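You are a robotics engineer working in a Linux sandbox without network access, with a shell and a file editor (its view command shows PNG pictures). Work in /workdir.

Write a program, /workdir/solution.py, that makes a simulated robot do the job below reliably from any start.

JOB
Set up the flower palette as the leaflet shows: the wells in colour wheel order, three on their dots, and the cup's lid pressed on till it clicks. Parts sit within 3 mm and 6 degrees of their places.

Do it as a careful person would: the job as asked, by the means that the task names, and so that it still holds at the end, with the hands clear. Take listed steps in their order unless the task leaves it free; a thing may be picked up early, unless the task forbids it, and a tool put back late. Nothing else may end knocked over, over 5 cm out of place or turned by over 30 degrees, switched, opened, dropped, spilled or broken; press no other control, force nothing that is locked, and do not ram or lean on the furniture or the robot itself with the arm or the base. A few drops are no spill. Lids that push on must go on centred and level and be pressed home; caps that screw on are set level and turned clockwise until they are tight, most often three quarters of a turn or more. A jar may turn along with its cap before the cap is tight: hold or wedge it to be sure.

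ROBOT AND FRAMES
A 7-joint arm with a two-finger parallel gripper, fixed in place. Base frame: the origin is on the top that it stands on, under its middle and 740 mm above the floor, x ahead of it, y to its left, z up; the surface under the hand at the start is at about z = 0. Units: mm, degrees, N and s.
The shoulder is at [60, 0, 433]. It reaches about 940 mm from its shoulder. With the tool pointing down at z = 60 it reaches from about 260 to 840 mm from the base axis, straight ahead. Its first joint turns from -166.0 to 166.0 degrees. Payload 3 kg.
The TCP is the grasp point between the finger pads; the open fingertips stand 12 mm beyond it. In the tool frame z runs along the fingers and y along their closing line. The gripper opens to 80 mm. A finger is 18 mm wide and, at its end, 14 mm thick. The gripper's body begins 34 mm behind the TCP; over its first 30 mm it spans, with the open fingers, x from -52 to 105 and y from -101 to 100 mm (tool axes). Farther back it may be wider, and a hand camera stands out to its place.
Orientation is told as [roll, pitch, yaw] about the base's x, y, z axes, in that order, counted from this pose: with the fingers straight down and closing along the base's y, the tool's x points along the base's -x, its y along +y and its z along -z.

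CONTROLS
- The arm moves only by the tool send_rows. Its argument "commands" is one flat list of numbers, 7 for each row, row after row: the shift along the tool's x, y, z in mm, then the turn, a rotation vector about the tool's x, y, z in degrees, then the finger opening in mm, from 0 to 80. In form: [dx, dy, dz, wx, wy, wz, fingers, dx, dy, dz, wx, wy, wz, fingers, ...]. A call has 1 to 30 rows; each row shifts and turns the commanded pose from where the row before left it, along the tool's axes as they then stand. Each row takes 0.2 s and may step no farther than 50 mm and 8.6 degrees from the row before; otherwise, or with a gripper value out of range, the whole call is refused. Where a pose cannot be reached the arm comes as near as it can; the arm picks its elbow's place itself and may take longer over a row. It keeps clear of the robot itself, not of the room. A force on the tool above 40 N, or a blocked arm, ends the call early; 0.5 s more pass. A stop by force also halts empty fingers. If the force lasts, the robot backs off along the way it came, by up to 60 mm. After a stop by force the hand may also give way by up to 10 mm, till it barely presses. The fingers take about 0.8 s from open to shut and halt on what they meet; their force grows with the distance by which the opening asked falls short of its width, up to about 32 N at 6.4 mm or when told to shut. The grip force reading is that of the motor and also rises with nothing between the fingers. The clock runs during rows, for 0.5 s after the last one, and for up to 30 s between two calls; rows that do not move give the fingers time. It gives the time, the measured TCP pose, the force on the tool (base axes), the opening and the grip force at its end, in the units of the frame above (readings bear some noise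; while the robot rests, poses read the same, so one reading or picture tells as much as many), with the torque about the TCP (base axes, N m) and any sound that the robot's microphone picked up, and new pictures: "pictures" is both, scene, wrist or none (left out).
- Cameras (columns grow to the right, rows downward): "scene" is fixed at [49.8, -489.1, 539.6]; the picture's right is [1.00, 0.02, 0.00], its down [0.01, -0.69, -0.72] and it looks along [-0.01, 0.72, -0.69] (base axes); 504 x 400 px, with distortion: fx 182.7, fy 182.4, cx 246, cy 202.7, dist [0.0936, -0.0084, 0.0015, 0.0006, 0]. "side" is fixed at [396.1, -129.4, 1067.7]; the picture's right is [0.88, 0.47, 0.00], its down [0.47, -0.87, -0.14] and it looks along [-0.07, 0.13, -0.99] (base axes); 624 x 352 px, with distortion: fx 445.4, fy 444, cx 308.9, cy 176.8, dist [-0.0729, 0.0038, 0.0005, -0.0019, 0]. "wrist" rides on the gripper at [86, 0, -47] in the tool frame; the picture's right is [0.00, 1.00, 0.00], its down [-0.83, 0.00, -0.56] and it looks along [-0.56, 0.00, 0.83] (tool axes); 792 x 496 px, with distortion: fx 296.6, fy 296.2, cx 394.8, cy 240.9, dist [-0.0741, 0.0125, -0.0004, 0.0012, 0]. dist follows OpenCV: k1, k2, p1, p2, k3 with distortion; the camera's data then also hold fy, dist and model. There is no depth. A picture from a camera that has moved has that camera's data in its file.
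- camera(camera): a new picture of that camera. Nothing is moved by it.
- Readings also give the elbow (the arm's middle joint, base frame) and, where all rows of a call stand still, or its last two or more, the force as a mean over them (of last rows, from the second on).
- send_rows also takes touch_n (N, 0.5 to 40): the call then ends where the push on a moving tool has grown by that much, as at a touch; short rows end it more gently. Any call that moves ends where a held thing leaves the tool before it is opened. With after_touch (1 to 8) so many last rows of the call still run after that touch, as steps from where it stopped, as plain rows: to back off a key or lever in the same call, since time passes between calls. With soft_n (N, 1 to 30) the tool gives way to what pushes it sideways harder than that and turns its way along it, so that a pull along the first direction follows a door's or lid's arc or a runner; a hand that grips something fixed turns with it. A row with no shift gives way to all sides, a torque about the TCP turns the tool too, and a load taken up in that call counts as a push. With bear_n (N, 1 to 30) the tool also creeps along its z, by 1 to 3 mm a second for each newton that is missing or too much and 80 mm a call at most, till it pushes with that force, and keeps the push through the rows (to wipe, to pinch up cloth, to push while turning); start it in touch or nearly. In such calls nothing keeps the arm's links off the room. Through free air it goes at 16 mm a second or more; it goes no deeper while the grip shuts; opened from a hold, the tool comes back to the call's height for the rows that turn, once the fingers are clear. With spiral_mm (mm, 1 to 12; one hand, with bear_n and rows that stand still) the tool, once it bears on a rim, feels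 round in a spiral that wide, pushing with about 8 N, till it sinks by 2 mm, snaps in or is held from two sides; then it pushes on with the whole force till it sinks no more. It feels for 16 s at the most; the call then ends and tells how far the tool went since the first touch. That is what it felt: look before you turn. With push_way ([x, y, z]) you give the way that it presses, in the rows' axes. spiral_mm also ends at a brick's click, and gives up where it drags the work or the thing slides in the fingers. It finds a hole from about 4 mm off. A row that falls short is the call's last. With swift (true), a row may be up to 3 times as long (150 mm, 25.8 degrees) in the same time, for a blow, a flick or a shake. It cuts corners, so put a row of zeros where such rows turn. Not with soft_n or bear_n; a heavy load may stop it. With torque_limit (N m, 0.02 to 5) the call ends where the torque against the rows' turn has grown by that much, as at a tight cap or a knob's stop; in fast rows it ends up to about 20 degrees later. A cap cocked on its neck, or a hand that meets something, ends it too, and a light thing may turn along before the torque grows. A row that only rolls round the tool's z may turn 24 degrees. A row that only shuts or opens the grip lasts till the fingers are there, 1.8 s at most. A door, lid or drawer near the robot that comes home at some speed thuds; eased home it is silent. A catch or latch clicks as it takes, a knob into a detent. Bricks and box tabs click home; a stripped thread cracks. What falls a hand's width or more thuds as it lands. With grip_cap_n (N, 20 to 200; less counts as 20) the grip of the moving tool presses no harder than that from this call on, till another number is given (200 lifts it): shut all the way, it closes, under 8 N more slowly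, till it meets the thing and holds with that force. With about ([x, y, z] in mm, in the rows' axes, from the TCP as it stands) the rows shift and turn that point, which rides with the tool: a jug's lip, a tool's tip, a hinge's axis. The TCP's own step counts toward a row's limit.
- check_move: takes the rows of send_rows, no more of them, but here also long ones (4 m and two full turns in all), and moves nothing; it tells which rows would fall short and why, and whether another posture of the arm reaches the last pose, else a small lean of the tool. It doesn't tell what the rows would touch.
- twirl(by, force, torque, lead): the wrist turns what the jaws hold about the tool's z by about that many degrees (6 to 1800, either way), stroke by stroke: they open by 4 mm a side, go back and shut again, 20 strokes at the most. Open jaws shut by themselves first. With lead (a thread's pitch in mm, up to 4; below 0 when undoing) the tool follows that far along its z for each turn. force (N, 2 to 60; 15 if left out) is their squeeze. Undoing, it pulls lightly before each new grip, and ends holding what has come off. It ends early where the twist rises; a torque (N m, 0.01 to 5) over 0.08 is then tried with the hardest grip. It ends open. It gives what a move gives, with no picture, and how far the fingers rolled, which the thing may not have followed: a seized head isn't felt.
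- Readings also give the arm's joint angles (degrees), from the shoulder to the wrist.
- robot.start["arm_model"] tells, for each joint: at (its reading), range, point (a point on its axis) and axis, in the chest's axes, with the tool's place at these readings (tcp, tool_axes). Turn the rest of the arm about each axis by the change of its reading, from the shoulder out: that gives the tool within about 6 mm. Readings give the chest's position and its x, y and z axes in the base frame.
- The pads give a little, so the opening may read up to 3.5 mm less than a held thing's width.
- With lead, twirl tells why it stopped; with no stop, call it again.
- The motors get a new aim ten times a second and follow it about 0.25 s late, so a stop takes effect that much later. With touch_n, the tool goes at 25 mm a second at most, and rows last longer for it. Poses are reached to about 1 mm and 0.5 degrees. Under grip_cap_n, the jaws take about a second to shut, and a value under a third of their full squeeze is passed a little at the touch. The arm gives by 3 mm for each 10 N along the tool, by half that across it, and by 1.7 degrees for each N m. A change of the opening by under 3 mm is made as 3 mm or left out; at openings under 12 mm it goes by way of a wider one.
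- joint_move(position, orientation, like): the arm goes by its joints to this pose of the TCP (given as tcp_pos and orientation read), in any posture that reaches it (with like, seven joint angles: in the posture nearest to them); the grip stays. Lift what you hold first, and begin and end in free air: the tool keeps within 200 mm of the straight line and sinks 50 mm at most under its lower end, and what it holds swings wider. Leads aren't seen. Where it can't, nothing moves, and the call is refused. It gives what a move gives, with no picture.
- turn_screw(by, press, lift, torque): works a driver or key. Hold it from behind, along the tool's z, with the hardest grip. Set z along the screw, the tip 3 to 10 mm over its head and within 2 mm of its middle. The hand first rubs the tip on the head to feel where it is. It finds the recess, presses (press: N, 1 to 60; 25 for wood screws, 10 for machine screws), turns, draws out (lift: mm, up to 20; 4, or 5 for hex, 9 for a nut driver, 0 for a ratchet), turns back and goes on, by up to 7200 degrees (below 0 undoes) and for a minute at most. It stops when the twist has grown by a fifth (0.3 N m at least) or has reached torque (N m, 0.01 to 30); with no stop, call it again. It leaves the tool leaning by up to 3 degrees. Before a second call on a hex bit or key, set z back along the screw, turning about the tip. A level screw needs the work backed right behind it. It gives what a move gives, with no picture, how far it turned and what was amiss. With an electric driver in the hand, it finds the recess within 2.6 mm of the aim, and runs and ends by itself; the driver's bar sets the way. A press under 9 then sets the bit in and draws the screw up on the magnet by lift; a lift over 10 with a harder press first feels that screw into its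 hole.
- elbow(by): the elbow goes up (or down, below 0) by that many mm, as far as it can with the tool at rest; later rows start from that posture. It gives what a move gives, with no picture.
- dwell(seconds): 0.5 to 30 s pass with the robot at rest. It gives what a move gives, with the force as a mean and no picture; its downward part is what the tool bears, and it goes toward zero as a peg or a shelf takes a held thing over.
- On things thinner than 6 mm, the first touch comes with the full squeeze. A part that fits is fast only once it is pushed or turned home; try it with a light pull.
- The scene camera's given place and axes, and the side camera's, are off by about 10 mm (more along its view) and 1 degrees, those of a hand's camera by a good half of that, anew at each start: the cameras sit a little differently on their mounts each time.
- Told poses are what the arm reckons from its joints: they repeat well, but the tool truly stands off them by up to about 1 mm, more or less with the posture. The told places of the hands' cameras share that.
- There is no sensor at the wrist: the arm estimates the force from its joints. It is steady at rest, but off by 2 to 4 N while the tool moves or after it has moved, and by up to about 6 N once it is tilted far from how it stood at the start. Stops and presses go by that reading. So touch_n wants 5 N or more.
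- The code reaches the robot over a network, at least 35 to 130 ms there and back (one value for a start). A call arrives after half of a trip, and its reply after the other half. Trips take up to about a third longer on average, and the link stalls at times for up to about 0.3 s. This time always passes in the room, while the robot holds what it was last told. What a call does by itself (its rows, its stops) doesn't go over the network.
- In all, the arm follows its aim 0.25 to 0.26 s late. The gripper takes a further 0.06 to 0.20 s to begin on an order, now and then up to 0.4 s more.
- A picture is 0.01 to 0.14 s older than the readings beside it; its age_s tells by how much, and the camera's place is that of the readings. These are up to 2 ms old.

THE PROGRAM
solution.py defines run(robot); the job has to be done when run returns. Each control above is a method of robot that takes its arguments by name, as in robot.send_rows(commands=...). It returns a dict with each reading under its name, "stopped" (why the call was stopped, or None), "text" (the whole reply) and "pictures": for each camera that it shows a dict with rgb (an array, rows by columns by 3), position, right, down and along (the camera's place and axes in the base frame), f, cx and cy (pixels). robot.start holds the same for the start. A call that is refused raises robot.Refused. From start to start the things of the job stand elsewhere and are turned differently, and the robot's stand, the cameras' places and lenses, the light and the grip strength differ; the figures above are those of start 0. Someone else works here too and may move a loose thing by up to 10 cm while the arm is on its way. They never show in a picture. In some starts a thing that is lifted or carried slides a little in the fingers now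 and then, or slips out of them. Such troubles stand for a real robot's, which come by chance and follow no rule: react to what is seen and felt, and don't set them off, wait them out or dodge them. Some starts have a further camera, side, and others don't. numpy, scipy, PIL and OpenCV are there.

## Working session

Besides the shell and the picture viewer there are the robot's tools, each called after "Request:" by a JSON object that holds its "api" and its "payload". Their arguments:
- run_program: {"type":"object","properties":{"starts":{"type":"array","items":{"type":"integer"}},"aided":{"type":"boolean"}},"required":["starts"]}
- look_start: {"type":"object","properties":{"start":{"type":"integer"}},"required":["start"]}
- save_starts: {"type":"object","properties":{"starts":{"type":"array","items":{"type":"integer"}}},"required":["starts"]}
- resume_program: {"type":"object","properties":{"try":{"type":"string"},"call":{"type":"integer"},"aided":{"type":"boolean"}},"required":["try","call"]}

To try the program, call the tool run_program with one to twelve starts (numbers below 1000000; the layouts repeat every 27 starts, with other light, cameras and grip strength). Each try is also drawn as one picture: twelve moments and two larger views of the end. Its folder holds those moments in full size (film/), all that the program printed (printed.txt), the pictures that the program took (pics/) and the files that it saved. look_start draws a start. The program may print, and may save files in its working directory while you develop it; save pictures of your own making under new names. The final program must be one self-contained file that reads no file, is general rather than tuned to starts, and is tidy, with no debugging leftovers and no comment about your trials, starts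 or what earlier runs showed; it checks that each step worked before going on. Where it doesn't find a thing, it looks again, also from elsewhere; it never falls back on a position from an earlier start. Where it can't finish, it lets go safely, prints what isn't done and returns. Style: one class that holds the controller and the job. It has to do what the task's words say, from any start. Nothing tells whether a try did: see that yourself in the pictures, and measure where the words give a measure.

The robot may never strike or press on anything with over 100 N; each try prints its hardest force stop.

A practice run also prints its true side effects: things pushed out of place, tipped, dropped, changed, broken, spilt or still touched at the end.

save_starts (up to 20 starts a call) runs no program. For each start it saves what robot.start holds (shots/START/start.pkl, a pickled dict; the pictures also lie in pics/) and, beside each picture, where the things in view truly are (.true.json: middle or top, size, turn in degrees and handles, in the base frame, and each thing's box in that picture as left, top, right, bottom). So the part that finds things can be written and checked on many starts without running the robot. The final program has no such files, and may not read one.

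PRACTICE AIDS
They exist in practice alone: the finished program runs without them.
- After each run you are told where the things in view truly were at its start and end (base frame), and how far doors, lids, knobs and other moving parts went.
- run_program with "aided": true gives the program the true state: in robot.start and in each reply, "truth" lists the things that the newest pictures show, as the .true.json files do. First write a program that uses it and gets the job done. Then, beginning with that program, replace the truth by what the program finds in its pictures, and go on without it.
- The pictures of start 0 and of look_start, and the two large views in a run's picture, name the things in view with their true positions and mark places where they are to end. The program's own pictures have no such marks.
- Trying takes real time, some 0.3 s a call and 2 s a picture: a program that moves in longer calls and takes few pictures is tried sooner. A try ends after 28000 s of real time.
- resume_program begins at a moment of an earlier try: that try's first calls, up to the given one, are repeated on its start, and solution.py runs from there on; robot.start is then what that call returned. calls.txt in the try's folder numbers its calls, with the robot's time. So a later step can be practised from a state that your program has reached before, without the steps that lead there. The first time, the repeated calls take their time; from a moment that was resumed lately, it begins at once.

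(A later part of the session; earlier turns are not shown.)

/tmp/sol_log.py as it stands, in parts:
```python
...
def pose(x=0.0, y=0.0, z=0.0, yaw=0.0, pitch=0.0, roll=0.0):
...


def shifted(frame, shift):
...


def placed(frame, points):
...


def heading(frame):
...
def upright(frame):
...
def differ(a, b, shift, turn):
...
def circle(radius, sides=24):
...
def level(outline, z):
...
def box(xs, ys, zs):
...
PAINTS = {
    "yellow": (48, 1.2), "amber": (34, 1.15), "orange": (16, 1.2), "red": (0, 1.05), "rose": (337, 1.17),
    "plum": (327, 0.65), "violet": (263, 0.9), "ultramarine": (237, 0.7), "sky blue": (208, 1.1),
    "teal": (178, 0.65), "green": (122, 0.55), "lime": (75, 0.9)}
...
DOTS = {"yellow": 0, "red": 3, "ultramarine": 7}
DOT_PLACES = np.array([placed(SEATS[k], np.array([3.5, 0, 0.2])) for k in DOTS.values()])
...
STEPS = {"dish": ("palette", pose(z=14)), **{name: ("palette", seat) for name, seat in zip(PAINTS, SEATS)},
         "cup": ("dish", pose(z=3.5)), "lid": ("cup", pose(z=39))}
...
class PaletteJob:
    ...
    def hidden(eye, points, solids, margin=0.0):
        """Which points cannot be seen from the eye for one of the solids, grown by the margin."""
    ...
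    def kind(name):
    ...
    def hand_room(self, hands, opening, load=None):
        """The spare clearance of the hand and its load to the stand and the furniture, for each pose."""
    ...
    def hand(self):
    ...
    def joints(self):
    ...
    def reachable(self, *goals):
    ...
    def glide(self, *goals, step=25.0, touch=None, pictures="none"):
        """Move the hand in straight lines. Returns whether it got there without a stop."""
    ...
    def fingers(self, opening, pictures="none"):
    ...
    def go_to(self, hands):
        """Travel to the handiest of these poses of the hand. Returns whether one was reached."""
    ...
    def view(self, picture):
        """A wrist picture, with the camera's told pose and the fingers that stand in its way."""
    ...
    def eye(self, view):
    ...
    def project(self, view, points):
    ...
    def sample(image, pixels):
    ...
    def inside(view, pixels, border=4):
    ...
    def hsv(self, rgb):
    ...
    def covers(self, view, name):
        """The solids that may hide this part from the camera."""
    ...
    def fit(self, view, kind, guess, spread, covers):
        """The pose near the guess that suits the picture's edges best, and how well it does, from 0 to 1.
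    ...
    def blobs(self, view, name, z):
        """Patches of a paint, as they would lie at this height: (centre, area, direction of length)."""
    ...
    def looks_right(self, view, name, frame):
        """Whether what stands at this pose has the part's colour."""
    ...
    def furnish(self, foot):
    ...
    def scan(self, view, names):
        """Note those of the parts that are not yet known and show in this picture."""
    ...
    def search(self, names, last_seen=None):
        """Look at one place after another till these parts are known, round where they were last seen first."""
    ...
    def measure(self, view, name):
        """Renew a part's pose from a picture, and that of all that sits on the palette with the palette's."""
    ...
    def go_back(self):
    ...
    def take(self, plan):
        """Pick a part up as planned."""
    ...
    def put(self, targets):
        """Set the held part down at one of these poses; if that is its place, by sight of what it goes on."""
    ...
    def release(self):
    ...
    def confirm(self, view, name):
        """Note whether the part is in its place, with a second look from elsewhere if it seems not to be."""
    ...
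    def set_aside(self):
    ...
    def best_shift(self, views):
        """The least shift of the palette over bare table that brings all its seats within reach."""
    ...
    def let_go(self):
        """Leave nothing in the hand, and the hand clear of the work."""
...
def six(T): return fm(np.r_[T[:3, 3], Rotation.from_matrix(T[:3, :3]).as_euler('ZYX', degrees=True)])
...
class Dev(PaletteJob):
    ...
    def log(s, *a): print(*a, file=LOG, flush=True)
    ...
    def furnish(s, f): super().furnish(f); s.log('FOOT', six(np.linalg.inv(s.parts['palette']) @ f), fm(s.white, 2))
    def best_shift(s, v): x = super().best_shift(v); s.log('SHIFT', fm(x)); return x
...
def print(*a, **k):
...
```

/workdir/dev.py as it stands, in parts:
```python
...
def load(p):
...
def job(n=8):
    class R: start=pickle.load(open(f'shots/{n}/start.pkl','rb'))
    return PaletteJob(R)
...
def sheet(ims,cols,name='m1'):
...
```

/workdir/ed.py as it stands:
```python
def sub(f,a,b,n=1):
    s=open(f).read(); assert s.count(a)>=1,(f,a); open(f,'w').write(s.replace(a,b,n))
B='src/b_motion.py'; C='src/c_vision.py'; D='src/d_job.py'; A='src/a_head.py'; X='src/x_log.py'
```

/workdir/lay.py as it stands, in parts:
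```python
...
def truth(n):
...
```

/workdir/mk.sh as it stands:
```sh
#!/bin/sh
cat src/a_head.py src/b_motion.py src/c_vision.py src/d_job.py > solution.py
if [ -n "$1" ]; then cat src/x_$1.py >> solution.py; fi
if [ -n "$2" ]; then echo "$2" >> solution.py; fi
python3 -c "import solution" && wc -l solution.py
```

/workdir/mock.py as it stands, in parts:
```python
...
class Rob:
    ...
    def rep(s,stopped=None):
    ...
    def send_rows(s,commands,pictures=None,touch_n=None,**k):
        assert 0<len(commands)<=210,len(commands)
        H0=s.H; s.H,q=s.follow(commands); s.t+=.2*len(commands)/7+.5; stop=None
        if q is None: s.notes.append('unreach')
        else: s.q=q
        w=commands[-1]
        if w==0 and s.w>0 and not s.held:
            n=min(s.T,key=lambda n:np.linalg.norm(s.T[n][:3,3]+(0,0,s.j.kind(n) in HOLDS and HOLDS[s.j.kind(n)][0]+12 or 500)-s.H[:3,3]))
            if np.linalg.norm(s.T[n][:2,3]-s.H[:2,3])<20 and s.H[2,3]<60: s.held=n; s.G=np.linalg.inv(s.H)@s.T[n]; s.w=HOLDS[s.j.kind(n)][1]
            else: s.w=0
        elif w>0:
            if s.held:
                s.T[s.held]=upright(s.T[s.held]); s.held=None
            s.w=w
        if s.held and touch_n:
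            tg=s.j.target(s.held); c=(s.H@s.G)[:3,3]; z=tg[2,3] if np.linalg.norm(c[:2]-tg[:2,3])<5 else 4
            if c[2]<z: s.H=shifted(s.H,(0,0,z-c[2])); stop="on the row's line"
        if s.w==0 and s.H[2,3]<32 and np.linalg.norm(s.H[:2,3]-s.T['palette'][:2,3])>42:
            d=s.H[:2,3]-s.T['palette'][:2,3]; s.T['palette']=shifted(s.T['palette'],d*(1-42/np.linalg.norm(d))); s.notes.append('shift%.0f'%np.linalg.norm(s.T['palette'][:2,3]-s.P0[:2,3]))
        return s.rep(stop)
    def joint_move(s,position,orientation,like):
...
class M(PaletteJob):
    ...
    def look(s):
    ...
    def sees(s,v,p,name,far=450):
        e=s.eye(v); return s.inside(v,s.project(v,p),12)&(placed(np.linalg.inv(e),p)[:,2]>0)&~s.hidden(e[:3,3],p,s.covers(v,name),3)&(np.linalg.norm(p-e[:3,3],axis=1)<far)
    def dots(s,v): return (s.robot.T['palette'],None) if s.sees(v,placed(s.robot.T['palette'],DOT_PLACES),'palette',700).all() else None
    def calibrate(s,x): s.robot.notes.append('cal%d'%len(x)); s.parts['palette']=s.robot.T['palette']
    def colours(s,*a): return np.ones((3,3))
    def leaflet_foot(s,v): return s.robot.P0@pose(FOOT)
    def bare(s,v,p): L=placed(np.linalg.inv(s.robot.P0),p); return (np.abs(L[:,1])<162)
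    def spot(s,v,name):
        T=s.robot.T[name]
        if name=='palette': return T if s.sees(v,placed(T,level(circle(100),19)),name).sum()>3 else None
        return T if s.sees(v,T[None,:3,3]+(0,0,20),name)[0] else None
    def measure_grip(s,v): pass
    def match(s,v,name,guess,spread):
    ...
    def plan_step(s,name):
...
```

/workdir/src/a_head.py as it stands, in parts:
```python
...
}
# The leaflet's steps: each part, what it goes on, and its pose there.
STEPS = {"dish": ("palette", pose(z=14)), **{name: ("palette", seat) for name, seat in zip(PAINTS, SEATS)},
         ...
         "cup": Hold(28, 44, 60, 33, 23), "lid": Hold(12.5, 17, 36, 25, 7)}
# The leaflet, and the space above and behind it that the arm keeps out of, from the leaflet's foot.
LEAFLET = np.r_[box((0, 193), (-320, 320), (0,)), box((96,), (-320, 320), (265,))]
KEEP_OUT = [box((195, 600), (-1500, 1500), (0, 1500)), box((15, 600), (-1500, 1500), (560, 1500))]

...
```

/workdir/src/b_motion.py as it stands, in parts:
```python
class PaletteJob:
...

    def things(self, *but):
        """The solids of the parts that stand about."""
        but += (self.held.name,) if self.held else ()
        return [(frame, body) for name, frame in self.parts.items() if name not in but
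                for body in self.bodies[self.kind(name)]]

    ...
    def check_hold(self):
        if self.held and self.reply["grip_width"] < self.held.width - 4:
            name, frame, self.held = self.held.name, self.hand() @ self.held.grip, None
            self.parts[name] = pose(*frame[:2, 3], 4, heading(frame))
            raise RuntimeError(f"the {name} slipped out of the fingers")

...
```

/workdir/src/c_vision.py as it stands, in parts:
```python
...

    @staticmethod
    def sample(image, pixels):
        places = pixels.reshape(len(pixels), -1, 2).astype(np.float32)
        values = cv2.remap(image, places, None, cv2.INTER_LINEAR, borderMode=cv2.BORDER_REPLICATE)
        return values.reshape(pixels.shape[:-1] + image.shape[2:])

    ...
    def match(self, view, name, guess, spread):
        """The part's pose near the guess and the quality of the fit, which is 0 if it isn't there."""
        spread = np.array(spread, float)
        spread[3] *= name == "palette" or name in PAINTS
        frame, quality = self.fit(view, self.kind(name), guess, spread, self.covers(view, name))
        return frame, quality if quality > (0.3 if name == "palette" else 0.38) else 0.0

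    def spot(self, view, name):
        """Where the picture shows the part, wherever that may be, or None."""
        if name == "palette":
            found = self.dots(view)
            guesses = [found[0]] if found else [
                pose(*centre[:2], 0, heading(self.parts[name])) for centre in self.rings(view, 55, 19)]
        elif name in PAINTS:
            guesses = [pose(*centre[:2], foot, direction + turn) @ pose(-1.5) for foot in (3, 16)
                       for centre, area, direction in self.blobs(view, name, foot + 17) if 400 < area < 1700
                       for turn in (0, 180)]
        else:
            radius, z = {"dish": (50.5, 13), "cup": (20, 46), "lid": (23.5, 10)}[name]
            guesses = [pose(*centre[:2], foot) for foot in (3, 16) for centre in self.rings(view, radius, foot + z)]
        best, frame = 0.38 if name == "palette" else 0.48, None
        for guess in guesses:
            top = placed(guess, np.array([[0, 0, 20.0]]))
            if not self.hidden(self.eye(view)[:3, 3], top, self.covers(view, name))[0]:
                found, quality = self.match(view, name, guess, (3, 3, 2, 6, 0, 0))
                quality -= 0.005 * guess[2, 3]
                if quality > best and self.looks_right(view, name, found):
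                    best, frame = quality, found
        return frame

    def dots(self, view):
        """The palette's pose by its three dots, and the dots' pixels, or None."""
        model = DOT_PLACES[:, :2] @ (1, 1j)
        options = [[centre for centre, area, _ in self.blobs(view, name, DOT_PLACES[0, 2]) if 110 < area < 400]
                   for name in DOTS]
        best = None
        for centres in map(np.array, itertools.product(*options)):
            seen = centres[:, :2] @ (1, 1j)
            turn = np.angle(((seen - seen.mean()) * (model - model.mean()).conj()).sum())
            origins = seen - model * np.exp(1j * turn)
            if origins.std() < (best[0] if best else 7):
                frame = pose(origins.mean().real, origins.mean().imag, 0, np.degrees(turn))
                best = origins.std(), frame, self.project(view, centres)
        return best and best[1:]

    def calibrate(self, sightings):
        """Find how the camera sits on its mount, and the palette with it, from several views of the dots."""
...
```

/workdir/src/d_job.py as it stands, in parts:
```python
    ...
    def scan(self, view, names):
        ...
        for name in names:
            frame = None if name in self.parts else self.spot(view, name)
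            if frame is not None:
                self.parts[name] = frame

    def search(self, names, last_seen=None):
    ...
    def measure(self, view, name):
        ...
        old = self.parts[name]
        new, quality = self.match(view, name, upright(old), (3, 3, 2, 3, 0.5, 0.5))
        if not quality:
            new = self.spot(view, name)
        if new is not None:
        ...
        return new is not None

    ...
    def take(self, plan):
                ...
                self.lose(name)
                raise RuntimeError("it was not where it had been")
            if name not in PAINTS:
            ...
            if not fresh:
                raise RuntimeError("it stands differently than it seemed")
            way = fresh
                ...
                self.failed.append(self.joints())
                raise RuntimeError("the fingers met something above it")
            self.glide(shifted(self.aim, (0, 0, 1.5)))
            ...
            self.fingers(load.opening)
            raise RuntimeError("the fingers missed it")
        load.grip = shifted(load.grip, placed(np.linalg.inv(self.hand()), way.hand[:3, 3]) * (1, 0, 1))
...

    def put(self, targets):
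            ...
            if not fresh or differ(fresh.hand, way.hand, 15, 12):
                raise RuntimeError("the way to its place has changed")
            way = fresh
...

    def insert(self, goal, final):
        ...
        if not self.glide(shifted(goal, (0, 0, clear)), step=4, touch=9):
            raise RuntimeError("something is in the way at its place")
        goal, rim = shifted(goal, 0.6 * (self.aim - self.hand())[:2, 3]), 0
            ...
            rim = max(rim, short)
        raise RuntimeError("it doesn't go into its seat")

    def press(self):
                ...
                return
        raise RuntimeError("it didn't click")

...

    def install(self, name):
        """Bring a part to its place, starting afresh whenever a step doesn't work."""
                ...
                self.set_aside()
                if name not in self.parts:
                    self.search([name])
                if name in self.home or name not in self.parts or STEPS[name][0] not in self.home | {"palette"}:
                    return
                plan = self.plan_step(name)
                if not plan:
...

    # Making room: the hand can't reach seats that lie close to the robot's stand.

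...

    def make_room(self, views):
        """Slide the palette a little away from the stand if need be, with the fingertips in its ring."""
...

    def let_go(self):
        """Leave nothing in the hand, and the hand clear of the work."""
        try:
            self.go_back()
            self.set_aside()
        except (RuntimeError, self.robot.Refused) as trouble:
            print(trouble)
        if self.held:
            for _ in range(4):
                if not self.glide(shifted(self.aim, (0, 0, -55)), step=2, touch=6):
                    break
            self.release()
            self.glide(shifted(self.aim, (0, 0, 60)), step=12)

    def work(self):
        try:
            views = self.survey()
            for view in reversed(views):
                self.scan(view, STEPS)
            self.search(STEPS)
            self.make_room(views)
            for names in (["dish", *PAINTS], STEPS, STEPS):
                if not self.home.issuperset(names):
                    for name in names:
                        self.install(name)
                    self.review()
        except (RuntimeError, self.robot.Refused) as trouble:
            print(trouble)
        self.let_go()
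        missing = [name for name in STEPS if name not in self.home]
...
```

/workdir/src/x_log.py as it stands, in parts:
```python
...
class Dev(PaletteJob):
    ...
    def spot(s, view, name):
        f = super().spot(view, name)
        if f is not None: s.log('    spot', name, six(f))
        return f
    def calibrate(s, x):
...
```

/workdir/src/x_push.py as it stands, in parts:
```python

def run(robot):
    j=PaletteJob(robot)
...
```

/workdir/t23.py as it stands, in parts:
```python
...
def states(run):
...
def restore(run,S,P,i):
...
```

View /workdir/pics/m1.png

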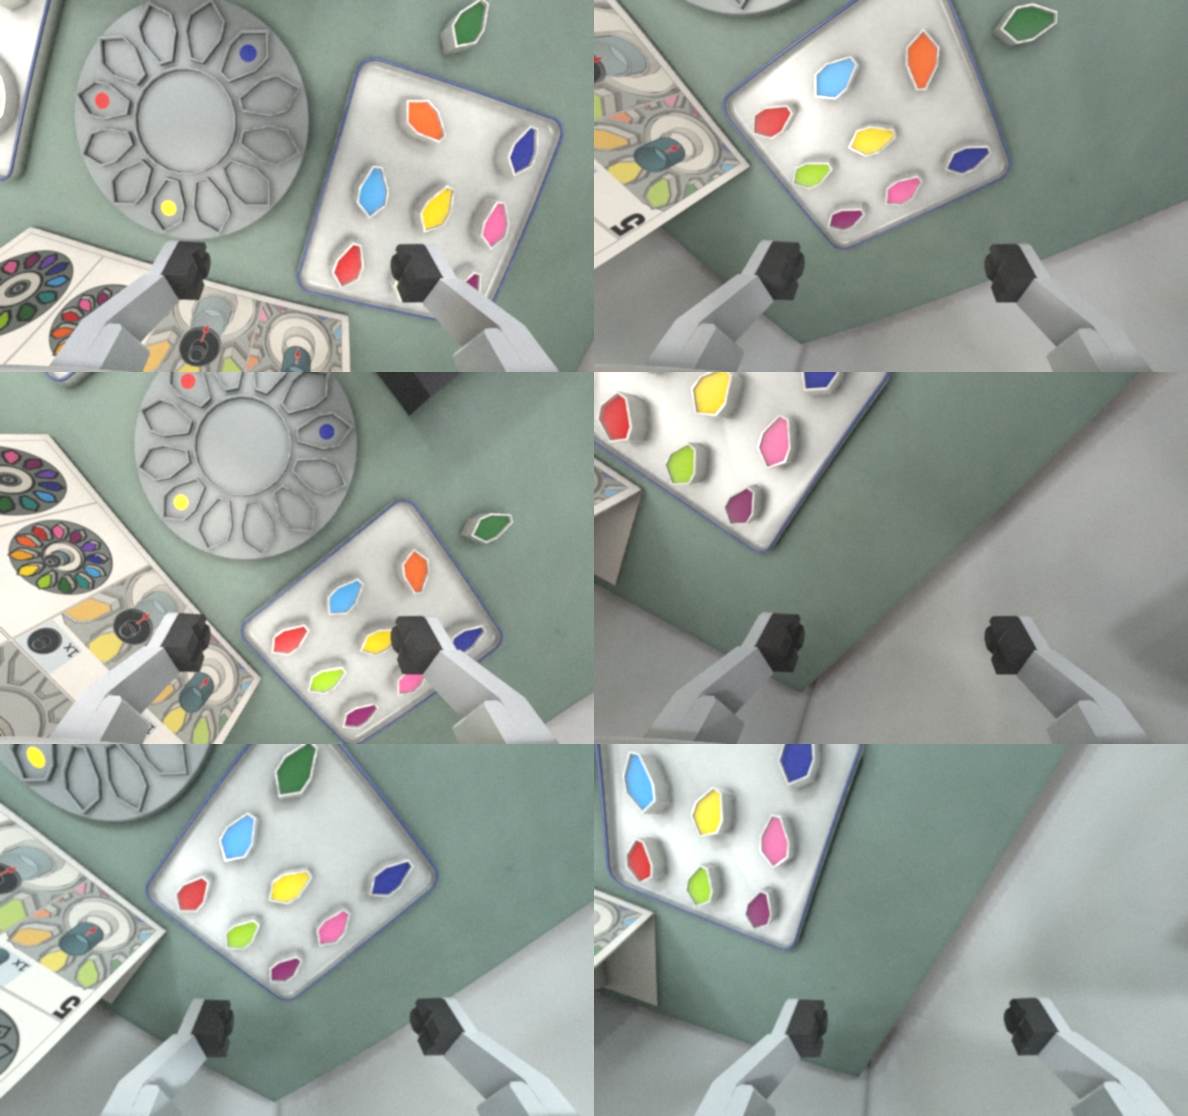

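```bash
cd /workdir; cat > t29.py <<'E'
import os; os.environ['OMP_NUM_THREADS']=os.environ['OPENBLAS_NUM_THREADS']='1'
exec(open('t23.py').read().split("if __name__")[0])
N={'dish':'round mixing dish','cup':'dipper cup','lid':'dipper lid','palette':'palette base',**{n:n+' well' for n in PAINTS}}
rng=np.random.default_rng(0)
for run in sys.argv[1:]:
    S,P=states(run); R={}
    last=S[-1]
    for i,s in enumerate(S):
        if s['caller'] not in ('look_at','take') or s['held'] or (s['caller']=='take' and i%3): continue
        j,v=restore(run,S,P,i); j.mount=last['mount']; j.white=last['white']; j.furnish(last['foot'])
        for name in STEPS:
            t=s['truth'].get(N[name])
            if not t or t['foot_top_z'][0]>6: continue
            T=pose(*t['centre'][:2],t['foot_top_z'][0],t['yaw']+90); p=T[None,:3,3]+(0,0,20); eye=j.eye(v)[:3,3]
            d=np.linalg.norm(eye-p)
            cov=j.covers(v,name)
            if not j.inside(v,j.project(v,p),30)[0] or j.hidden(eye,p,cov,8)[0] or d>450: continue
            if s['caller']=='take' and np.linalg.norm(j.hand()[:2,3]-T[:2,3])>50: continue
            sp=(3,3,2,6*(name in PAINTS),0,0)
            q=j.fit(v,j.kind(name),T,sp,cov)[1]
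            fl=j.fit(v,'well',T@pose(yaw=180)@pose(-3),sp,cov)[1] if name in PAINTS else 0
            e=j.fit(v,j.kind(name),shifted(T,circle(rng.uniform(10,40),12)[rng.integers(12)]),sp,cov)[1]
            R.setdefault((j.kind(name),'near' if d<220 else 'far'),[]).append((q,fl,e,q-fl))
    print(run)
    for k,x in sorted(R.items()):
        x=np.array(x); f=lambda c,p:'/'.join('%.2f'%a for a in np.percentile(x[:,c],p))
        print('  ',*k,len(x),'true',f(0,(0,10,50)),'flip',f(1,(50,100)),'diff',f(3,(0,5)),'off',f(2,(50,90,100)))
E
(python3 t29.py 020_start4 020_start5 020_start2 020_start6 020_start7 > /tmp/a.txt & python3 t29.py 020_start9 020_start10 020_start11 019_start1 > /tmp/b.txt; wait; cat /tmp/a.txt /tmp/b.txt)
```

```text
020_start4
   cup far 3 true 0.53/0.55/0.66 flip 0.00/0.00 diff 0.53/0.54 off 0.18/0.18/0.18
   dish far 5 true 0.53/0.56/0.65 flip 0.00/0.00 diff 0.53/0.55 off 0.13/0.16/0.16
   lid far 3 true 0.71/0.71/0.72 flip 0.00/0.00 diff 0.71/0.71 off 0.24/0.26/0.26
   well far 41 true 0.33/0.39/0.46 flip 0.30/0.39 diff 0.05/0.07 off 0.19/0.26/0.46
020_start5
   cup far 4 true 0.47/0.50/0.57 flip 0.00/0.00 diff 0.47/0.48 off 0.19/0.42/0.52
   dish far 4 true 0.61/0.61/0.62 flip 0.00/0.00 diff 0.61/0.61 off 0.14/0.16/0.17
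   lid far 3 true 0.68/0.68/0.68 flip 0.00/0.00 diff 0.68/0.68 off 0.23/0.28/0.29
   well far 49 true 0.29/0.34/0.41 flip 0.29/0.37 diff 0.02/0.05 off 0.18/0.24/0.45
020_start2
   cup far 1 true 0.74/0.74/0.74 flip 0.00/0.00 diff 0.74/0.74 off 0.15/0.15/0.15
   dish far 2 true 0.66/0.67/0.69 flip 0.00/0.00 diff 0.66/0.66 off 0.14/0.15/0.15
   dish near 1 true 0.64/0.64/0.64 flip 0.00/0.00 diff 0.64/0.64 off 0.11/0.11/0.11
   lid far 1 true 0.73/0.73/0.73 flip 0.00/0.00 diff 0.73/0.73 off 0.29/0.29/0.29
   well far 19 true 0.45/0.48/0.53 flip 0.33/0.38 diff 0.12/0.14 off 0.20/0.23/0.26
   well near 12 true 0.54/0.60/0.65 flip 0.33/0.45 diff 0.24/0.24 off 0.14/0.24/0.36
020_start6
   cup far 2 true 0.66/0.66/0.68 flip 0.00/0.00 diff 0.66/0.66 off 0.18/0.18/0.18
   dish far 4 true 0.69/0.70/0.73 flip 0.00/0.00 diff 0.69/0.70 off 0.15/0.54/0.70
   dish near 1 true 0.70/0.70/0.70 flip 0.00/0.00 diff 0.70/0.70 off 0.12/0.12/0.12
   lid far 2 true 0.75/0.76/0.77 flip 0.00/0.00 diff 0.75/0.75 off 0.30/0.31/0.32
   well far 35 true 0.51/0.56/0.61 flip 0.37/0.45 diff 0.16/0.19 off 0.18/0.29/0.45
   well near 13 true 0.54/0.62/0.66 flip 0.32/0.41 diff 0.25/0.25 off 0.17/0.22/0.26
020_start7
   cup far 1 true 0.71/0.71/0.71 flip 0.00/0.00 diff 0.71/0.71 off 0.15/0.15/0.15
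   cup near 1 true 0.68/0.68/0.68 flip 0.00/0.00 diff 0.68/0.68 off 0.11/0.11/0.11
   dish far 2 true 0.70/0.70/0.70 flip 0.00/0.00 diff 0.70/0.70 off 0.40/0.63/0.69
   lid far 1 true 0.71/0.71/0.71 flip 0.00/0.00 diff 0.71/0.71 off 0.16/0.16/0.16
   lid near 1 true 0.71/0.71/0.71 flip 0.00/0.00 diff 0.71/0.71 off 0.10/0.10/0.10
   well far 28 true 0.46/0.49/0.55 flip 0.34/0.47 diff 0.14/0.14 off 0.17/0.24/0.63
020_start9
   cup far 1 true 0.69/0.69/0.69 flip 0.00/0.00 diff 0.69/0.69 off 0.20/0.20/0.20
   dish far 2 true 0.69/0.69/0.71 flip 0.00/0.00 diff 0.69/0.69 off 0.12/0.13/0.14
   dish near 1 true 0.72/0.72/0.72 flip 0.00/0.00 diff 0.72/0.72 off 0.13/0.13/0.13
   lid far 1 true 0.80/0.80/0.80 flip 0.00/0.00 diff 0.80/0.80 off 0.23/0.23/0.23
   well far 21 true 0.50/0.55/0.59 flip 0.35/0.41 diff 0.14/0.14 off 0.20/0.47/0.57
   well near 12 true 0.63/0.63/0.69 flip 0.37/0.41 diff 0.24/0.26 off 0.15/0.27/0.40
020_start10
   cup far 3 true 0.65/0.66/0.70 flip 0.00/0.00 diff 0.65/0.66 off 0.20/0.23/0.23
   dish far 2 true 0.72/0.72/0.73 flip 0.00/0.00 diff 0.72/0.72 off 0.12/0.13/0.13
   dish near 1 true 0.70/0.70/0.70 flip 0.00/0.00 diff 0.70/0.70 off 0.13/0.13/0.13
   lid far 1 true 0.76/0.76/0.76 flip 0.00/0.00 diff 0.76/0.76 off 0.24/0.24/0.24
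   well far 29 true 0.43/0.59/0.64 flip 0.38/0.49 diff 0.15/0.18 off 0.20/0.38/0.63
   well near 14 true 0.66/0.67/0.71 flip 0.36/0.46 diff 0.30/0.30 off 0.19/0.23/0.74
020_start11
   cup far 1 true 0.65/0.65/0.65 flip 0.00/0.00 diff 0.65/0.65 off 0.14/0.14/0.14
   cup near 1 true 0.74/0.74/0.74 flip 0.00/0.00 diff 0.74/0.74 off 0.18/0.18/0.18
   dish far 4 true 0.71/0.71/0.72 flip 0.00/0.00 diff 0.71/0.71 off 0.18/0.19/0.19
   lid far 2 true 0.80/0.80/0.80 flip 0.00/0.00 diff 0.80/0.80 off 0.25/0.28/0.28
   lid near 1 true 0.73/0.73/0.73 flip 0.00/0.00 diff 0.73/0.73 off 0.29/0.29/0.29
   well far 38 true 0.56/0.59/0.66 flip 0.37/0.42 diff 0.17/0.18 off 0.22/0.28/0.64
   well near 6 true 0.62/0.62/0.65 flip 0.29/0.33 diff 0.29/0.30 off 0.17/0.23/0.26
019_start1
   cup far 4 true 0.57/0.60/0.67 flip 0.00/0.00 diff 0.57/0.58 off 0.19/0.31/0.35
   dish far 6 true 0.59/0.61/0.66 flip 0.00/0.00 diff 0.59/0.60 off 0.13/0.41/0.66
   lid far 4 true 0.65/0.68/0.74 flip 0.00/0.00 diff 0.65/0.67 off 0.25/0.28/0.28
   well far 58 true 0.39/0.44/0.51 flip 0.32/0.41 diff 0.05/0.08 off 0.19/0.27/0.51
   well near 3 true 0.46/0.46/0.48 flip 0.26/0.31 diff 0.15/0.16 off 0.17/0.19/0.20
```

```bash
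cd /workdir; cat lay.py | head -20; cat > t30.py <<'E'
exec(open('dev.py').read())
from lay import truth
ims=[]
for n in range(27):
    st=pickle.load(open(f'shots/{n}/start.pkl','rb')); T=truth(n); t=T['palette base']; P=pose(*t['centre'][:2],0,t['yaw']+90)
    j=job(n); v=j.view(st['pictures']['scene'])
    g=placed(P,box(np.arange(450,-700,-10),np.arange(900,-900,-10),(0,)).reshape(115,180,3))
    px=j.project(v,g); im=j.sample(v.rgb,px)*j.inside(v,px,0)[...,None]*(placed(np.linalg.inv(v.told),g)[...,2:]>0)
    im=np.clip((im/np.percentile(im,99))**.7*255,0,255).astype(np.uint8); im=cv2.resize(im,None,fx=1.6,fy=1.6)
    for y in (560,-560): cv2.line(im,(int((900-y)*.16),0),(int((900-y)*.16),200),(255,0,0),1)
    cv2.putText(im,str(n),(2,14),0,.5,(255,255,0),1); ims.append(im)
sheet(ims,5)
E
python3 t30.py
```

```text
import json,glob,numpy as np,pickle
def truth(n):
    T={}
    for f in glob.glob(f'shots/{n}/pics/*.true.json'):
        d=json.load(open(f))
        for t in (d if isinstance(d,list) else d.get('things',d)):
            T[t['name']]=t
    return T
if __name__=='__main__':
    pass
    for n in range(40):
        T=truth(n); s=pickle.load(open(f'shots/{n}/start.pkl','rb'))
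        f=lambda k:(tuple(int(x) for x in T[k]['centre'][:2])+(int(T[k].get('turn',T[k].get('yaw',0))),)) if k in T else None
        print(n,'side' in s['pictures'],'pal',f('palette base'),'teal',f('teal well'),'amb',f('amber well'),'vio',f('violet well'),'dish',f('round mixing dish'),'cup',f('dipper cup'),'tcp',np.round(s['tcp_pos']).astype(int).tolist())
```

View /workdir/pics/m1.png

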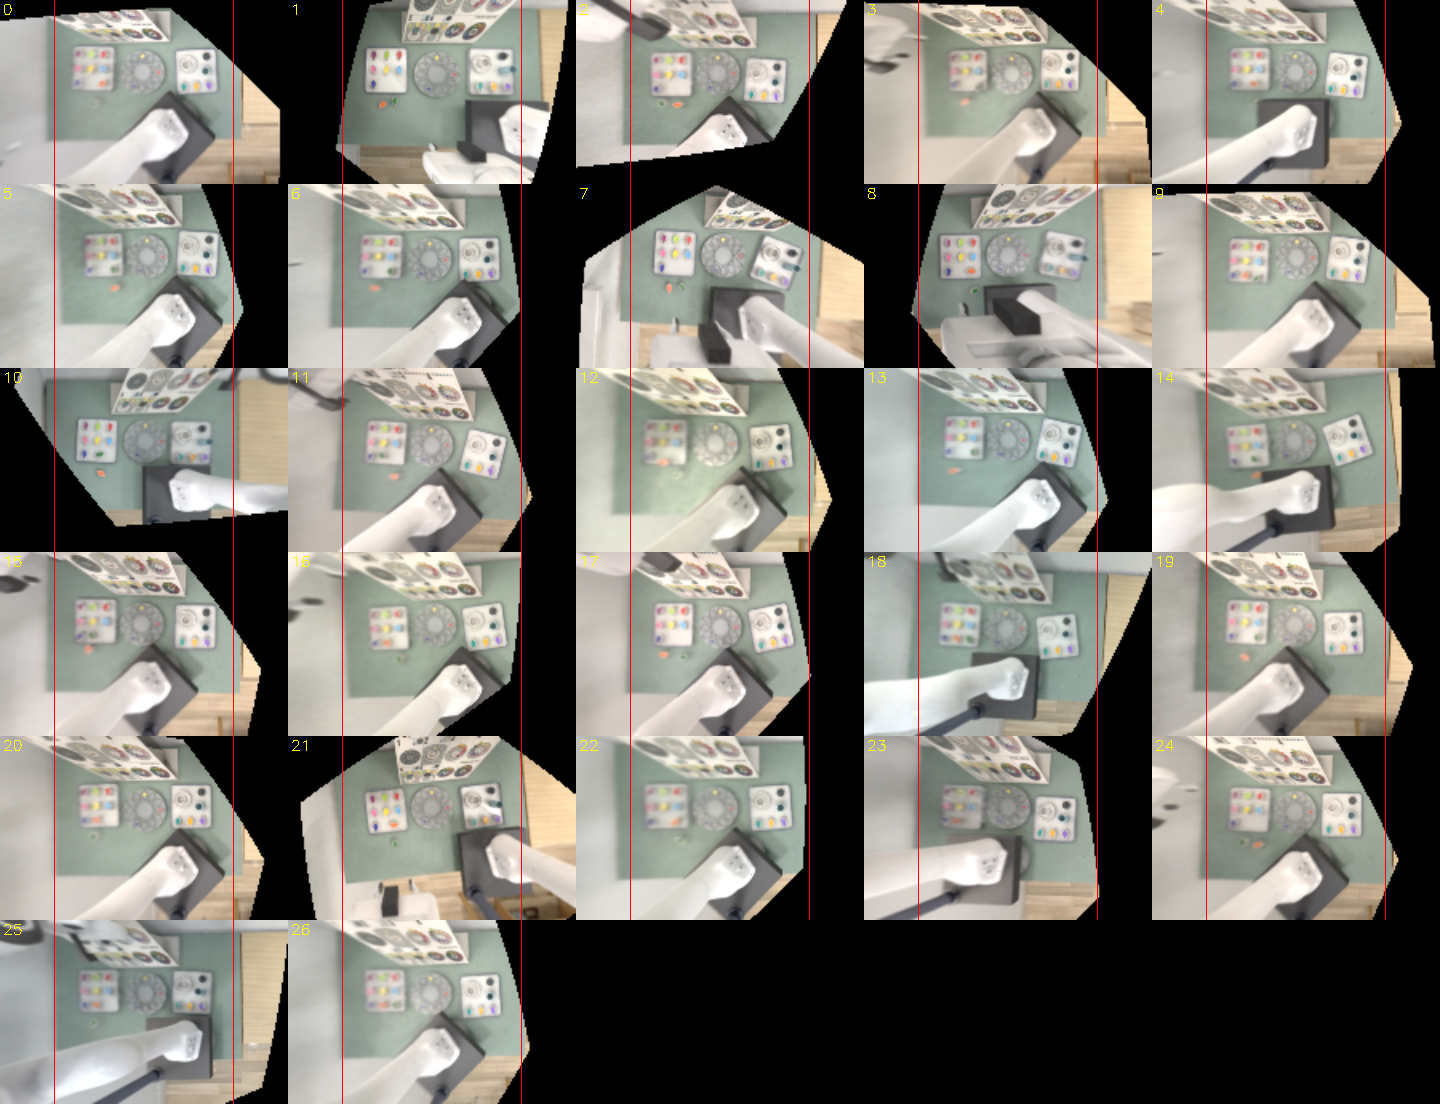

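```bash
cd /workdir; cat > t31.py <<'E'
exec(open('t23.py').read().split("if __name__")[0])
np.set_printoptions(suppress=True,linewidth=170,precision=2)
ims=[]
run='020_start11'
S,P=states(run)
for i in range(10):
    j,v=restore(run,S,P,i); t=S[-1]['truth']['palette base']; T=pose(*t['centre'][:2],0,t['yaw']+90)
    px=j.project(v,placed(T,DOT_PLACES))
    print(i,S[i]['caller'],[(n,j.hsv(j.sample(v.rgb,p[None]))[0],[round(a) for c,a,_ in j.blobs(v,n,14) if np.linalg.norm(c-d)<25]) for n,p,d in zip(DOTS,px,placed(T,DOT_PLACES))])
    if i in (1,2,3,4): ims.append(cv2.resize(v.rgb.astype(np.uint8),None,fx=.7,fy=.7))
sheet(ims,2)
E
python3 t31.py; grep -B22 'not where it had' runs/020_start11/log.txt | cut -c1-150
```

```text
0 find_palette [('yellow', array([ 45.77,   0.45, 153.09], dtype=float32), [305]), ('red', array([ 15.75,   0.18, 133.46], dtype=float32), [252]), ('ultramarine', array([240.1 ,   0.51, 110.87], dtype=float32), [197])]
1 look_at [('yellow', array([ 46.35,   0.48, 158.73], dtype=float32), [310]), ('red', array([  7.94,   0.23, 111.05], dtype=float32), [282]), ('ultramarine', array([238.2 ,   0.55, 108.39], dtype=float32), [228])]
2 look_at [('yellow', array([39.57,  0.07, 97.48], dtype=float32), [321]), ('red', array([39.06,  0.06, 93.28], dtype=float32), []), ('ultramarine', array([38.74,  0.04, 94.47], dtype=float32), [254])]
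3 look_at [('yellow', array([ 46.22,   0.54, 166.46], dtype=float32), [319]), ('red', array([23.98,  0.1 , 98.34], dtype=float32), [299]), ('ultramarine', array([238.88,   0.15,  97.37], dtype=float32), [257])]
4 look_at [('yellow', array([35.93,  0.08, 95.98], dtype=float32), [325]), ('red', array([  1.26,   0.69, 112.15], dtype=float32), [294]), ('ultramarine', array([ 30.44,   0.03, 100.61], dtype=float32), [239])]
5 look_at [('yellow', array([ 36.85,   0.08, 106.52], dtype=float32), [323]), ('red', array([ 10.7 ,   0.19, 112.6 ], dtype=float32), [304]), ('ultramarine', array([238.88,   0.53,  97.24], dtype=float32), [250])]
6 look_at [('yellow', array([ 42.22,   0.22, 124.02], dtype=float32), [303]), ('red', array([35.8 ,  0.07, 89.17], dtype=float32), [277]), ('ultramarine', array([238.78,   0.33,  95.  ], dtype=float32), [224])]
7 look_at [('yellow', array([ 43.01,   0.28, 114.28], dtype=float32), [307]), ('red', array([  1.55,   0.69, 141.17], dtype=float32), [272]), ('ultramarine', array([238.99,   0.24, 100.25], dtype=float32), [221])]
8 look_at [('yellow', array([45.66,  0.07, 75.58], dtype=float32), [341]), ('red', array([38.8 ,  0.06, 91.82], dtype=float32), [315]), ('ultramarine', array([239.16,   0.43,  86.31], dtype=float32), [274])]
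9 look_at [('yellow', array([ 45.98,   0.51, 177.44], dtype=float32), [298]), ('red', array([  6.13,   0.34, 112.85], dtype=float32), [272]), ('ultramarine', array([237.91,   0.55, 104.38], dtype=float32), [213])]
    match ultramarine q0.55 d [0.4 -0.2 0.1 0.2 -0.0 0.2] tilt 1 err [1.0 1.7 1.4 0.6]
    grip [9.5 0.9 19.3 -179.4 -0.2 -0.0] true-in-hand [10.7 -0.7 -10.7] tilt 1
    match palette q0.39 d [-0.2 0.2 0.4 0.0 -0.6 -0.0] tilt 0 err [1.3 1.4 1.3 0.6]
    goal [260.9 -28.0 33.7]
  238 s t310.1 [260.8 -27.7 58.6] F [-0 0 0] w31.3 q [-33 32 9 156 -148 9 12]   
  239 s t311.4 [260.7 -27.6 43.3] F [-1 0 1] w31.3 q [-34 36 10 154 -149 11 12] {'touch_n': 9}  
  240 s t314.0 [260.8 -28.0 34.5] F [0 -0 1] w31.3 q [-34 38 10 153 -150 12 12] {'touch_n': 6} stopped in row 9: touch 
INSERT ultramarine [-0.0 -0.1 0.8 0.0 0.0 0.0]
  241 s t315.0 [260.7 -28.0 34.5] F [0 -0 1] w37.4 q [-34 38 10 153 -150 12 12]   
  242 s t316.8 [261.3 -27.4 87.3] F [-1 1 -1] w37.4 q [-30 26 6 158 -144 5 9]   
  243 s t317.6 [261.4 -27.4 87.0] F [-1 1 -1] w37.4 q [-30 26 6 158 -144 5 9] {'pictures': 'wrist'}  
    match palette q0.48 d [0.1 0.0 -0.1 -0.1 -0.6 -0.2] tilt 0 err [1.4 1.3 1.2 0.5]
    match ultramarine q0.74 d [-0.1 -0.2 -0.5 -0.1 -0.4 -0.2] tilt 0 err [1.2 1.4 0.7 -0.3]
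HOME ultramarine True [0.0 0.1 0.5 0.2 -0.4 -0.2]
PLAN sky blue [9.0 -0.0 19.5 180.0 0.0 0.0] cost 208  0.4s
  244 s t319.1 [261.4 -27.4 87.0] F [-1 1 -1] w48.3 q [-30 26 6 158 -144 5 9]   
  245 j t323.2 [453.9 13.7 76.1] F [-1 1 1] w48.3 q [0 30 0 151 -8 -1 44]   
  247 s t324.1 [453.8 13.7 76.1] F [-1 1 1] w48.3 q [0 30 0 151 -8 -1 44] {'pictures': 'wrist'}  
    match sky blue q0.00 d [-0.6 1.8 1.0 2.2 -0.1 0.1] tilt 0 err [35.2 -79.2 0.9 2.7]
  248 j t326.5 [502.5 19.0 198.9] F [1 2 -2] w48.3 q [2 19 0 128 1 59 1]   
  249 s t327.3 [502.4 19.0 198.5] F [1 2 -2] w48.3 q [2 20 0 128 1 59 1] {'pictures': 'wrist'}  
    spot sky blue [413.0 97.4 3.7 -36.4 0.0 0.0]
!! sky blue: it was not where it had been
```

View /workdir/pics/m1.png

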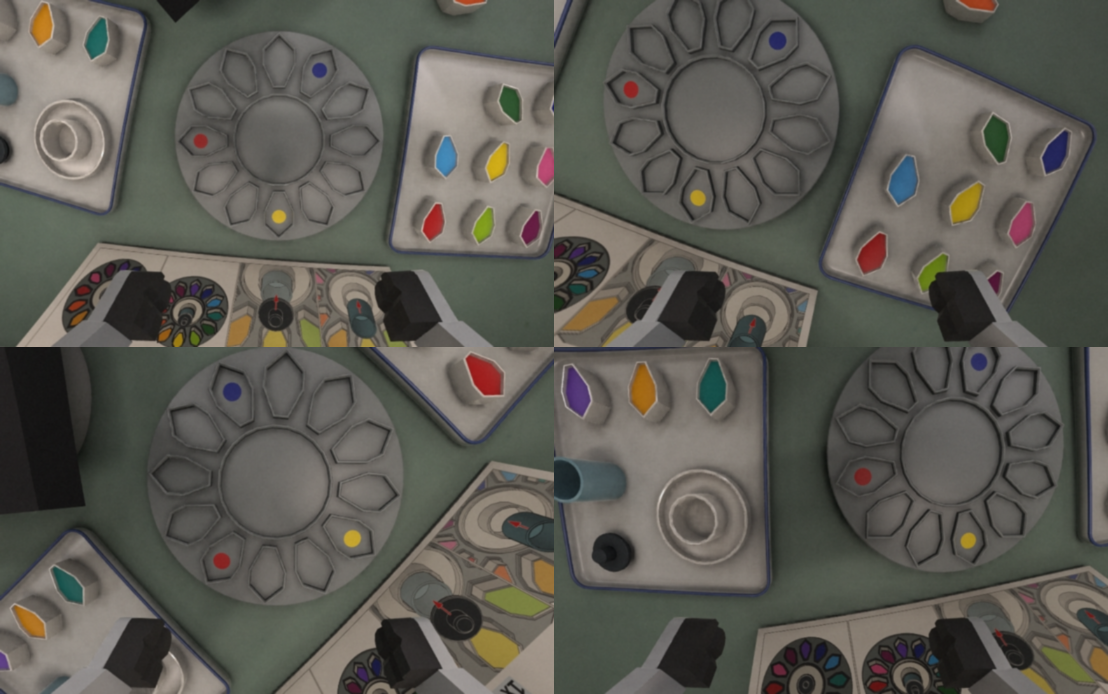

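```bash
cd /workdir; cat > e2.py <<'E'
from ed import *
def between(f,a,b,new):
    s=open(f).read(); i=s.index(a); k=s.index(b,i); open(f,'w').write(s[:i]+new+s[k:])
sub(A,'''# The leaflet, and the space above and behind it that the arm keeps out of, from the leaflet's foot.''','''# From the leaflet's foot: the leaflet, and the space behind it, above it and at the side wall that the arm keeps out of.''')
sub(A,'''box((15, 600), (-1500, 1500), (560, 1500))]''','''box((15, 600), (-1500, 1500), (560, 1500)),
            box((-1500, 600), (565, 1500), (0, 1500))]''')
sub(C,'''        frame, quality = self.fit(view, self.kind(name), guess, spread, self.covers(view, name))
        return frame, quality if quality > (0.3 if name == "palette" else 0.38) else 0.0
''','''        frame, quality = self.fit(view, self.kind(name), guess, spread, self.covers(view, name))
        return frame, quality if quality > LEAST_FIT[self.kind(name)][0] else 0.0
''')
sub(A,'''# The leaflet's steps''','''# How well a part's edges must fit a picture: where it is expected, and anywhere else.
LEAST_FIT = {"well": (0.33, 0.35), "dish": (0.38, 0.45), "cup": (0.38, 0.45), "lid": (0.38, 0.48), "palette": (0.3, 0.36)}
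# The leaflet's steps''')
sub(C,'''"""Where the picture shows the part, wherever that may be, or None."""''','''"""Where the picture shows the part, wherever that may be, and the quality of the fit, as with match."""''')
between(C,'        best, frame = 0.38 if','    def dots(','''        best = None, 0.0
        for guess in guesses:
            top = placed(guess, np.array([[0, 0, 20.0]]))
            if not self.hidden(self.eye(view)[:3, 3], top, self.covers(view, name))[0]:
                frame, quality = self.match(view, name, guess, (3, 3, 2, 6, 0, 0))
                quality -= 0.004 * max(guess[2, 3] - 3, 0)
                if quality > max(best[1], LEAST_FIT[self.kind(name)][1]) and self.looks_right(view, name, frame):
                    best = frame, quality
        return best

''')
between(C,'        model = DOT_PLACES[:, :2] @','    def calibrate(','''        model = DOT_PLACES[:, :2] @ (1, 1j)
        options = [[centre for centre, area, _ in self.blobs(view, name, DOT_PLACES[0, 2]) if 110 < area < 430]
                   for name in DOTS]
        least, best = 5, None
        for centres in map(np.array, itertools.product(*options)):
            seen = centres[:, :2] @ (1, 1j)
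            stretch, origin = np.polyfit(model, seen, 1)
            miss = np.std(seen - stretch * model) + 20 * abs(abs(stretch) - 1)
            if miss < least:
                least = miss
                best = pose(origin.real, origin.imag, 0, np.angle(stretch, deg=True)), self.project(view, centres)
        return best

''')
sub(C,"least, best = 5, None","least, best = 7, None")
sub(D,'''            frame = None if name in self.parts else self.spot(view, name)
            if frame is not None:
                self.parts[name] = frame
''','''            if name not in self.parts:
                frame, quality = self.spot(view, name)
                if quality:
                    self.parts[name] = frame
''')
between(D,'        if not quality:\n            new = self.spot','    def measure_grip(','''        if quality < (0.3 if name == "palette" else 0.52):
            elsewhere, rival = self.spot(view, name)
            if rival > quality + 0.03:
                new, quality = elsewhere, rival
        if quality:
            for moved in {name} | (self.home if name == "palette" else set()):
                self.parts[moved] = new @ np.linalg.inv(old) @ self.parts[moved]
        return quality > 0

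''')
between(D,'    def make_room(','    def let_go(','''    def draw_palette(self, shift):
        """Take the palette by the web between two seats on the leading side, and slide it by this much."""
        palette, way = self.parts["palette"], shift / np.linalg.norm(shift)
        pull = shift + 4.5 * way
        hands = [palette @ pose(yaw=bearing) @ pose(89.3, 0, 27.5, 180) for bearing in range(15, 360, 30)]
        self.fingers(28)
        if not self.go_to([shifted(hand, (0, 0, 60)) for hand in hands if -hand[:2, 0] @ way > 0.8
                           and self.hand_room([hand, shifted(hand, pull)], 28).min() > 2]):
            return
        above = self.aim
        if not self.measure(self.look(), "palette") or differ(palette, self.parts["palette"], 8, 4):
            return
        above = upright(self.parts["palette"] @ np.linalg.inv(palette) @ above)
        hand = shifted(above, (0, 0, -60))
        if not self.reachable(hand, shifted(hand, pull)):
            return self.failed.append(self.joints())
        self.glide(above, shifted(hand, (0, 0, 8)), step=12)
        if self.glide(hand, step=2, touch=7):
            self.fingers(0)
            if 14 < self.reply["grip_width"] < 22:
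                self.glide(shifted(hand, pull), step=2, touch=22)
                self.parts["palette"] = shifted(self.parts["palette"], (self.hand() - hand)[:2, 3])
                self.glide(shifted(self.aim, -3 * way))
            self.fingers(28)
        self.glide(shifted(self.aim, (0, 0, 60)), step=12)
        self.measure(self.look(), "palette")

    def make_room(self, views):
        """Slide the palette a little away from the stand if need be."""
        goal = self.parts["palette"][:2, 3] + self.best_shift(views)
        for _ in range(3):
            shift = goal - self.parts["palette"][:2, 3]
            if np.linalg.norm(shift) > 4:
                self.draw_palette(shift)

''')
between(D,'    def install(','    # Making room','''    def bring(self, name):
        """Make one attempt to bring a part to its place. Returns whether there is no more to be done for it."""
        self.set_aside()
        if name not in self.parts:
            self.search([name])
        if name in self.home or name not in self.parts or STEPS[name][0] not in self.home | {"palette"}:
            return True
        plan = self.plan_step(name)
        if not plan:
            print(f"The hand has no way to take the {self.called(name)} to its place.")
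            return True
        self.take(plan)
        if self.put(plan.targets):
            self.confirm(self.look(), name)
        else:
            self.measure(self.look(), name)
        return name in self.home

    def attempt(self, step, *arguments):
        """Do a step; where it doesn't work, say why and draw the hand back."""
        try:
            return step(*arguments)
        except (RuntimeError, self.robot.Refused) as trouble:
            print(f"A step didn't work: {trouble}.")
        try:
            self.go_back()
        except RuntimeError as trouble:
            print(f"On the way back, {trouble}.")

    def install(self, name):
        """Bring a part to its place, starting afresh whenever a step doesn't work."""
        self.failed = []
        for _ in range(7):
            if self.attempt(self.bring, name):
                return

''')
between(D,'    def let_go(','def run(','''    def let_go(self):
        """Leave nothing in the hand, and the hand clear of the work."""
        for _ in range(2):
            self.attempt(self.set_aside)
        if self.held:
            for _ in range(4):
                if not self.glide(shifted(self.aim, (0, 0, -55)), step=2, touch=6):
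                    break
            self.release()
            self.glide(shifted(self.aim, (0, 0, 60)), step=12)

    def work(self):
        views = self.attempt(self.survey) or self.attempt(self.survey)
        if views:
            for view in reversed(views):
                self.scan(view, STEPS)
            self.attempt(self.search, STEPS)
            self.attempt(self.make_room, views)
            for names in (["dish", *PAINTS], STEPS, STEPS):
                if not self.home.issuperset(names):
                    for name in names:
                        self.install(name)
                    self.attempt(self.review)
        self.attempt(self.let_go)
        missing = [self.called(name) for name in STEPS if name not in self.home]
        print(f"Not in place: {', '.join(missing)}." if missing else "The palette is set up.")


''')
sub(B,'''    def things(self, *but):''','''    @staticmethod
    def called(name):
        return f"{name} well" if name in PAINTS else name

    def things(self, *but):''')
sub(B,'f"the {name} slipped out of the fingers"','f"the {self.called(name)} slipped out of the fingers"')
for a,b in (('"it was not where it had been"','f"the {self.called(name)} was not where it had been"'),
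 ('"it stands differently than it seemed"','f"the {self.called(name)} stands differently than it seemed"'),
 ('"the fingers met something above it"','f"the fingers met something above the {self.called(name)}"'),
 ('"the fingers missed it"','f"the fingers missed the {self.called(name)}"'),
 ('"the way to its place has changed"','f"the way to the {self.called(name)}\'s place has changed"'),
 ('"something is in the way at its place"','"something is in the way below the hand"'),
 ('"it doesn\'t go into its seat"','f"the {self.called(self.held.name)} doesn\'t go into its seat"'),
 ('"it didn\'t click"','"the lid didn\'t click"')): sub(D,a,b)
sub(X,'''        f = super().spot(view, name)
        if f is not None: s.log('    spot', name, six(f))
        return f''','''        f, q = super().spot(view, name)
        if q: s.log('    spot', name, six(f), 'q%.2f' % q)
        return f, q''')
sub('mock.py',"return T if s.sees(v,placed(T,level(circle(100),19)),name).sum()>3 else None","return (T,.6) if s.sees(v,placed(T,level(circle(100),19)),name).sum()>3 else (None,0)")
sub('mock.py',"return T if s.sees(v,T[None,:3,3]+(0,0,20),name)[0] else None","return (T,.6) if s.sees(v,T[None,:3,3]+(0,0,20),name)[0] else (None,0)")
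between('mock.py',"        if s.w==0 and s.H[2,3]<32","        return s.rep(stop)",'''        if s.w in (0,17.8) and not s.held and s.H[2,3]<32 and np.linalg.norm(s.H[:2,3]-s.T['palette'][:2,3])<140:
            d=(s.H-H0)[:2,3]; s.w=17.8; L=np.linalg.norm(d)
            if L>4.5: s.T['palette']=shifted(s.T['palette'],d*(1-4.5/L)); s.notes.append('shift%.0f'%np.linalg.norm(s.T['palette'][:2,3]-s.P0[:2,3]))
''')
sub('mock.py',"if w==0 and s.w>0 and not s.held:","if w==0 and s.w>20 and not s.held:")
sub('mock.py',"return (np.abs(L[:,1])<162)","return (np.abs(L[:,1])<170)")
E
python3 e2.py && ./mk.sh log && python3 - <<'E'
exec(open('/workdir/t23.py').read().split("if __name__")[0])
for run in ('020_start11','020_start4','019_start19'):
    S,P=states(run)
    for i in range(10):
        j,v=restore(run,S,P,i); j.mount*=0; j.white=np.ones(3,np.float32); d=j.dots(v); print(d and (d[0][:2,3].round(),round(heading(d[0]))),end=' ')
    print()
E
(for n in 10 19; do python3 mock.py $n > /tmp/m$n.txt 2>&1 & done; wait; cat /tmp/m10.txt /tmp/m19.txt)
```

```text
1278 solution.py
(array([ 296., -131.]), -40) (array([ 297., -129.]), -40) (array([ 290., -140.]), -39) (array([ 295., -127.]), -40) (array([ 304., -118.]), -40) (array([ 299., -128.]), -40) (array([ 291., -133.]), -40) (array([ 302., -123.]), -40) (array([ 298., -129.]), -40) (array([ 296., -130.]), -40) 
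(array([270., 112.]), 0) (array([270., 124.]), -1) (array([269., 119.]), 0) (array([283., 130.]), -1) (array([273., 128.]), -1) (array([273., 114.]), -1) None None (array([270., 113.]), 0) (array([271., 122.]), -1) 
None (array([ 224., -181.]), -42) (array([ 222., -190.]), -43) (array([ 227., -184.]), -42) (array([ 224., -193.]), -43) (array([ 218., -196.]), -43) (array([ 220., -190.]), -43) None (array([ 240., -216.]), -43) None 
== 10
The palette is set up.
  t 551 calls 367 pics 136 cpu 17 ['cal6', 'shift18', 'amber:via(180,30)', 'violet:via(135,30)']
== 19
The hand has no way to take the rose well to its place.
The hand has no way to take the plum well to its place.
The hand has no way to take the violet well to its place.
The hand has no way to take the ultramarine well to its place.
The hand has no way to take the sky blue well to its place.
The hand has no way to take the rose well to its place.
The hand has no way to take the plum well to its place.
The hand has no way to take the violet well to its place.
The hand has no way to take the ultramarine well to its place.
The hand has no way to take the sky blue well to its place.
The hand has no way to take the rose well to its place.
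The hand has no way to take the plum well to its place.
The hand has no way to take the violet well to its place.
The hand has no way to take the ultramarine well to its place.
The hand has no way to take the sky blue well to its place.
Not in place: rose well, plum well, violet well, ultramarine well, sky blue well.
  t 324 calls 208 pics 91 cpu 23 ['cal6']
```

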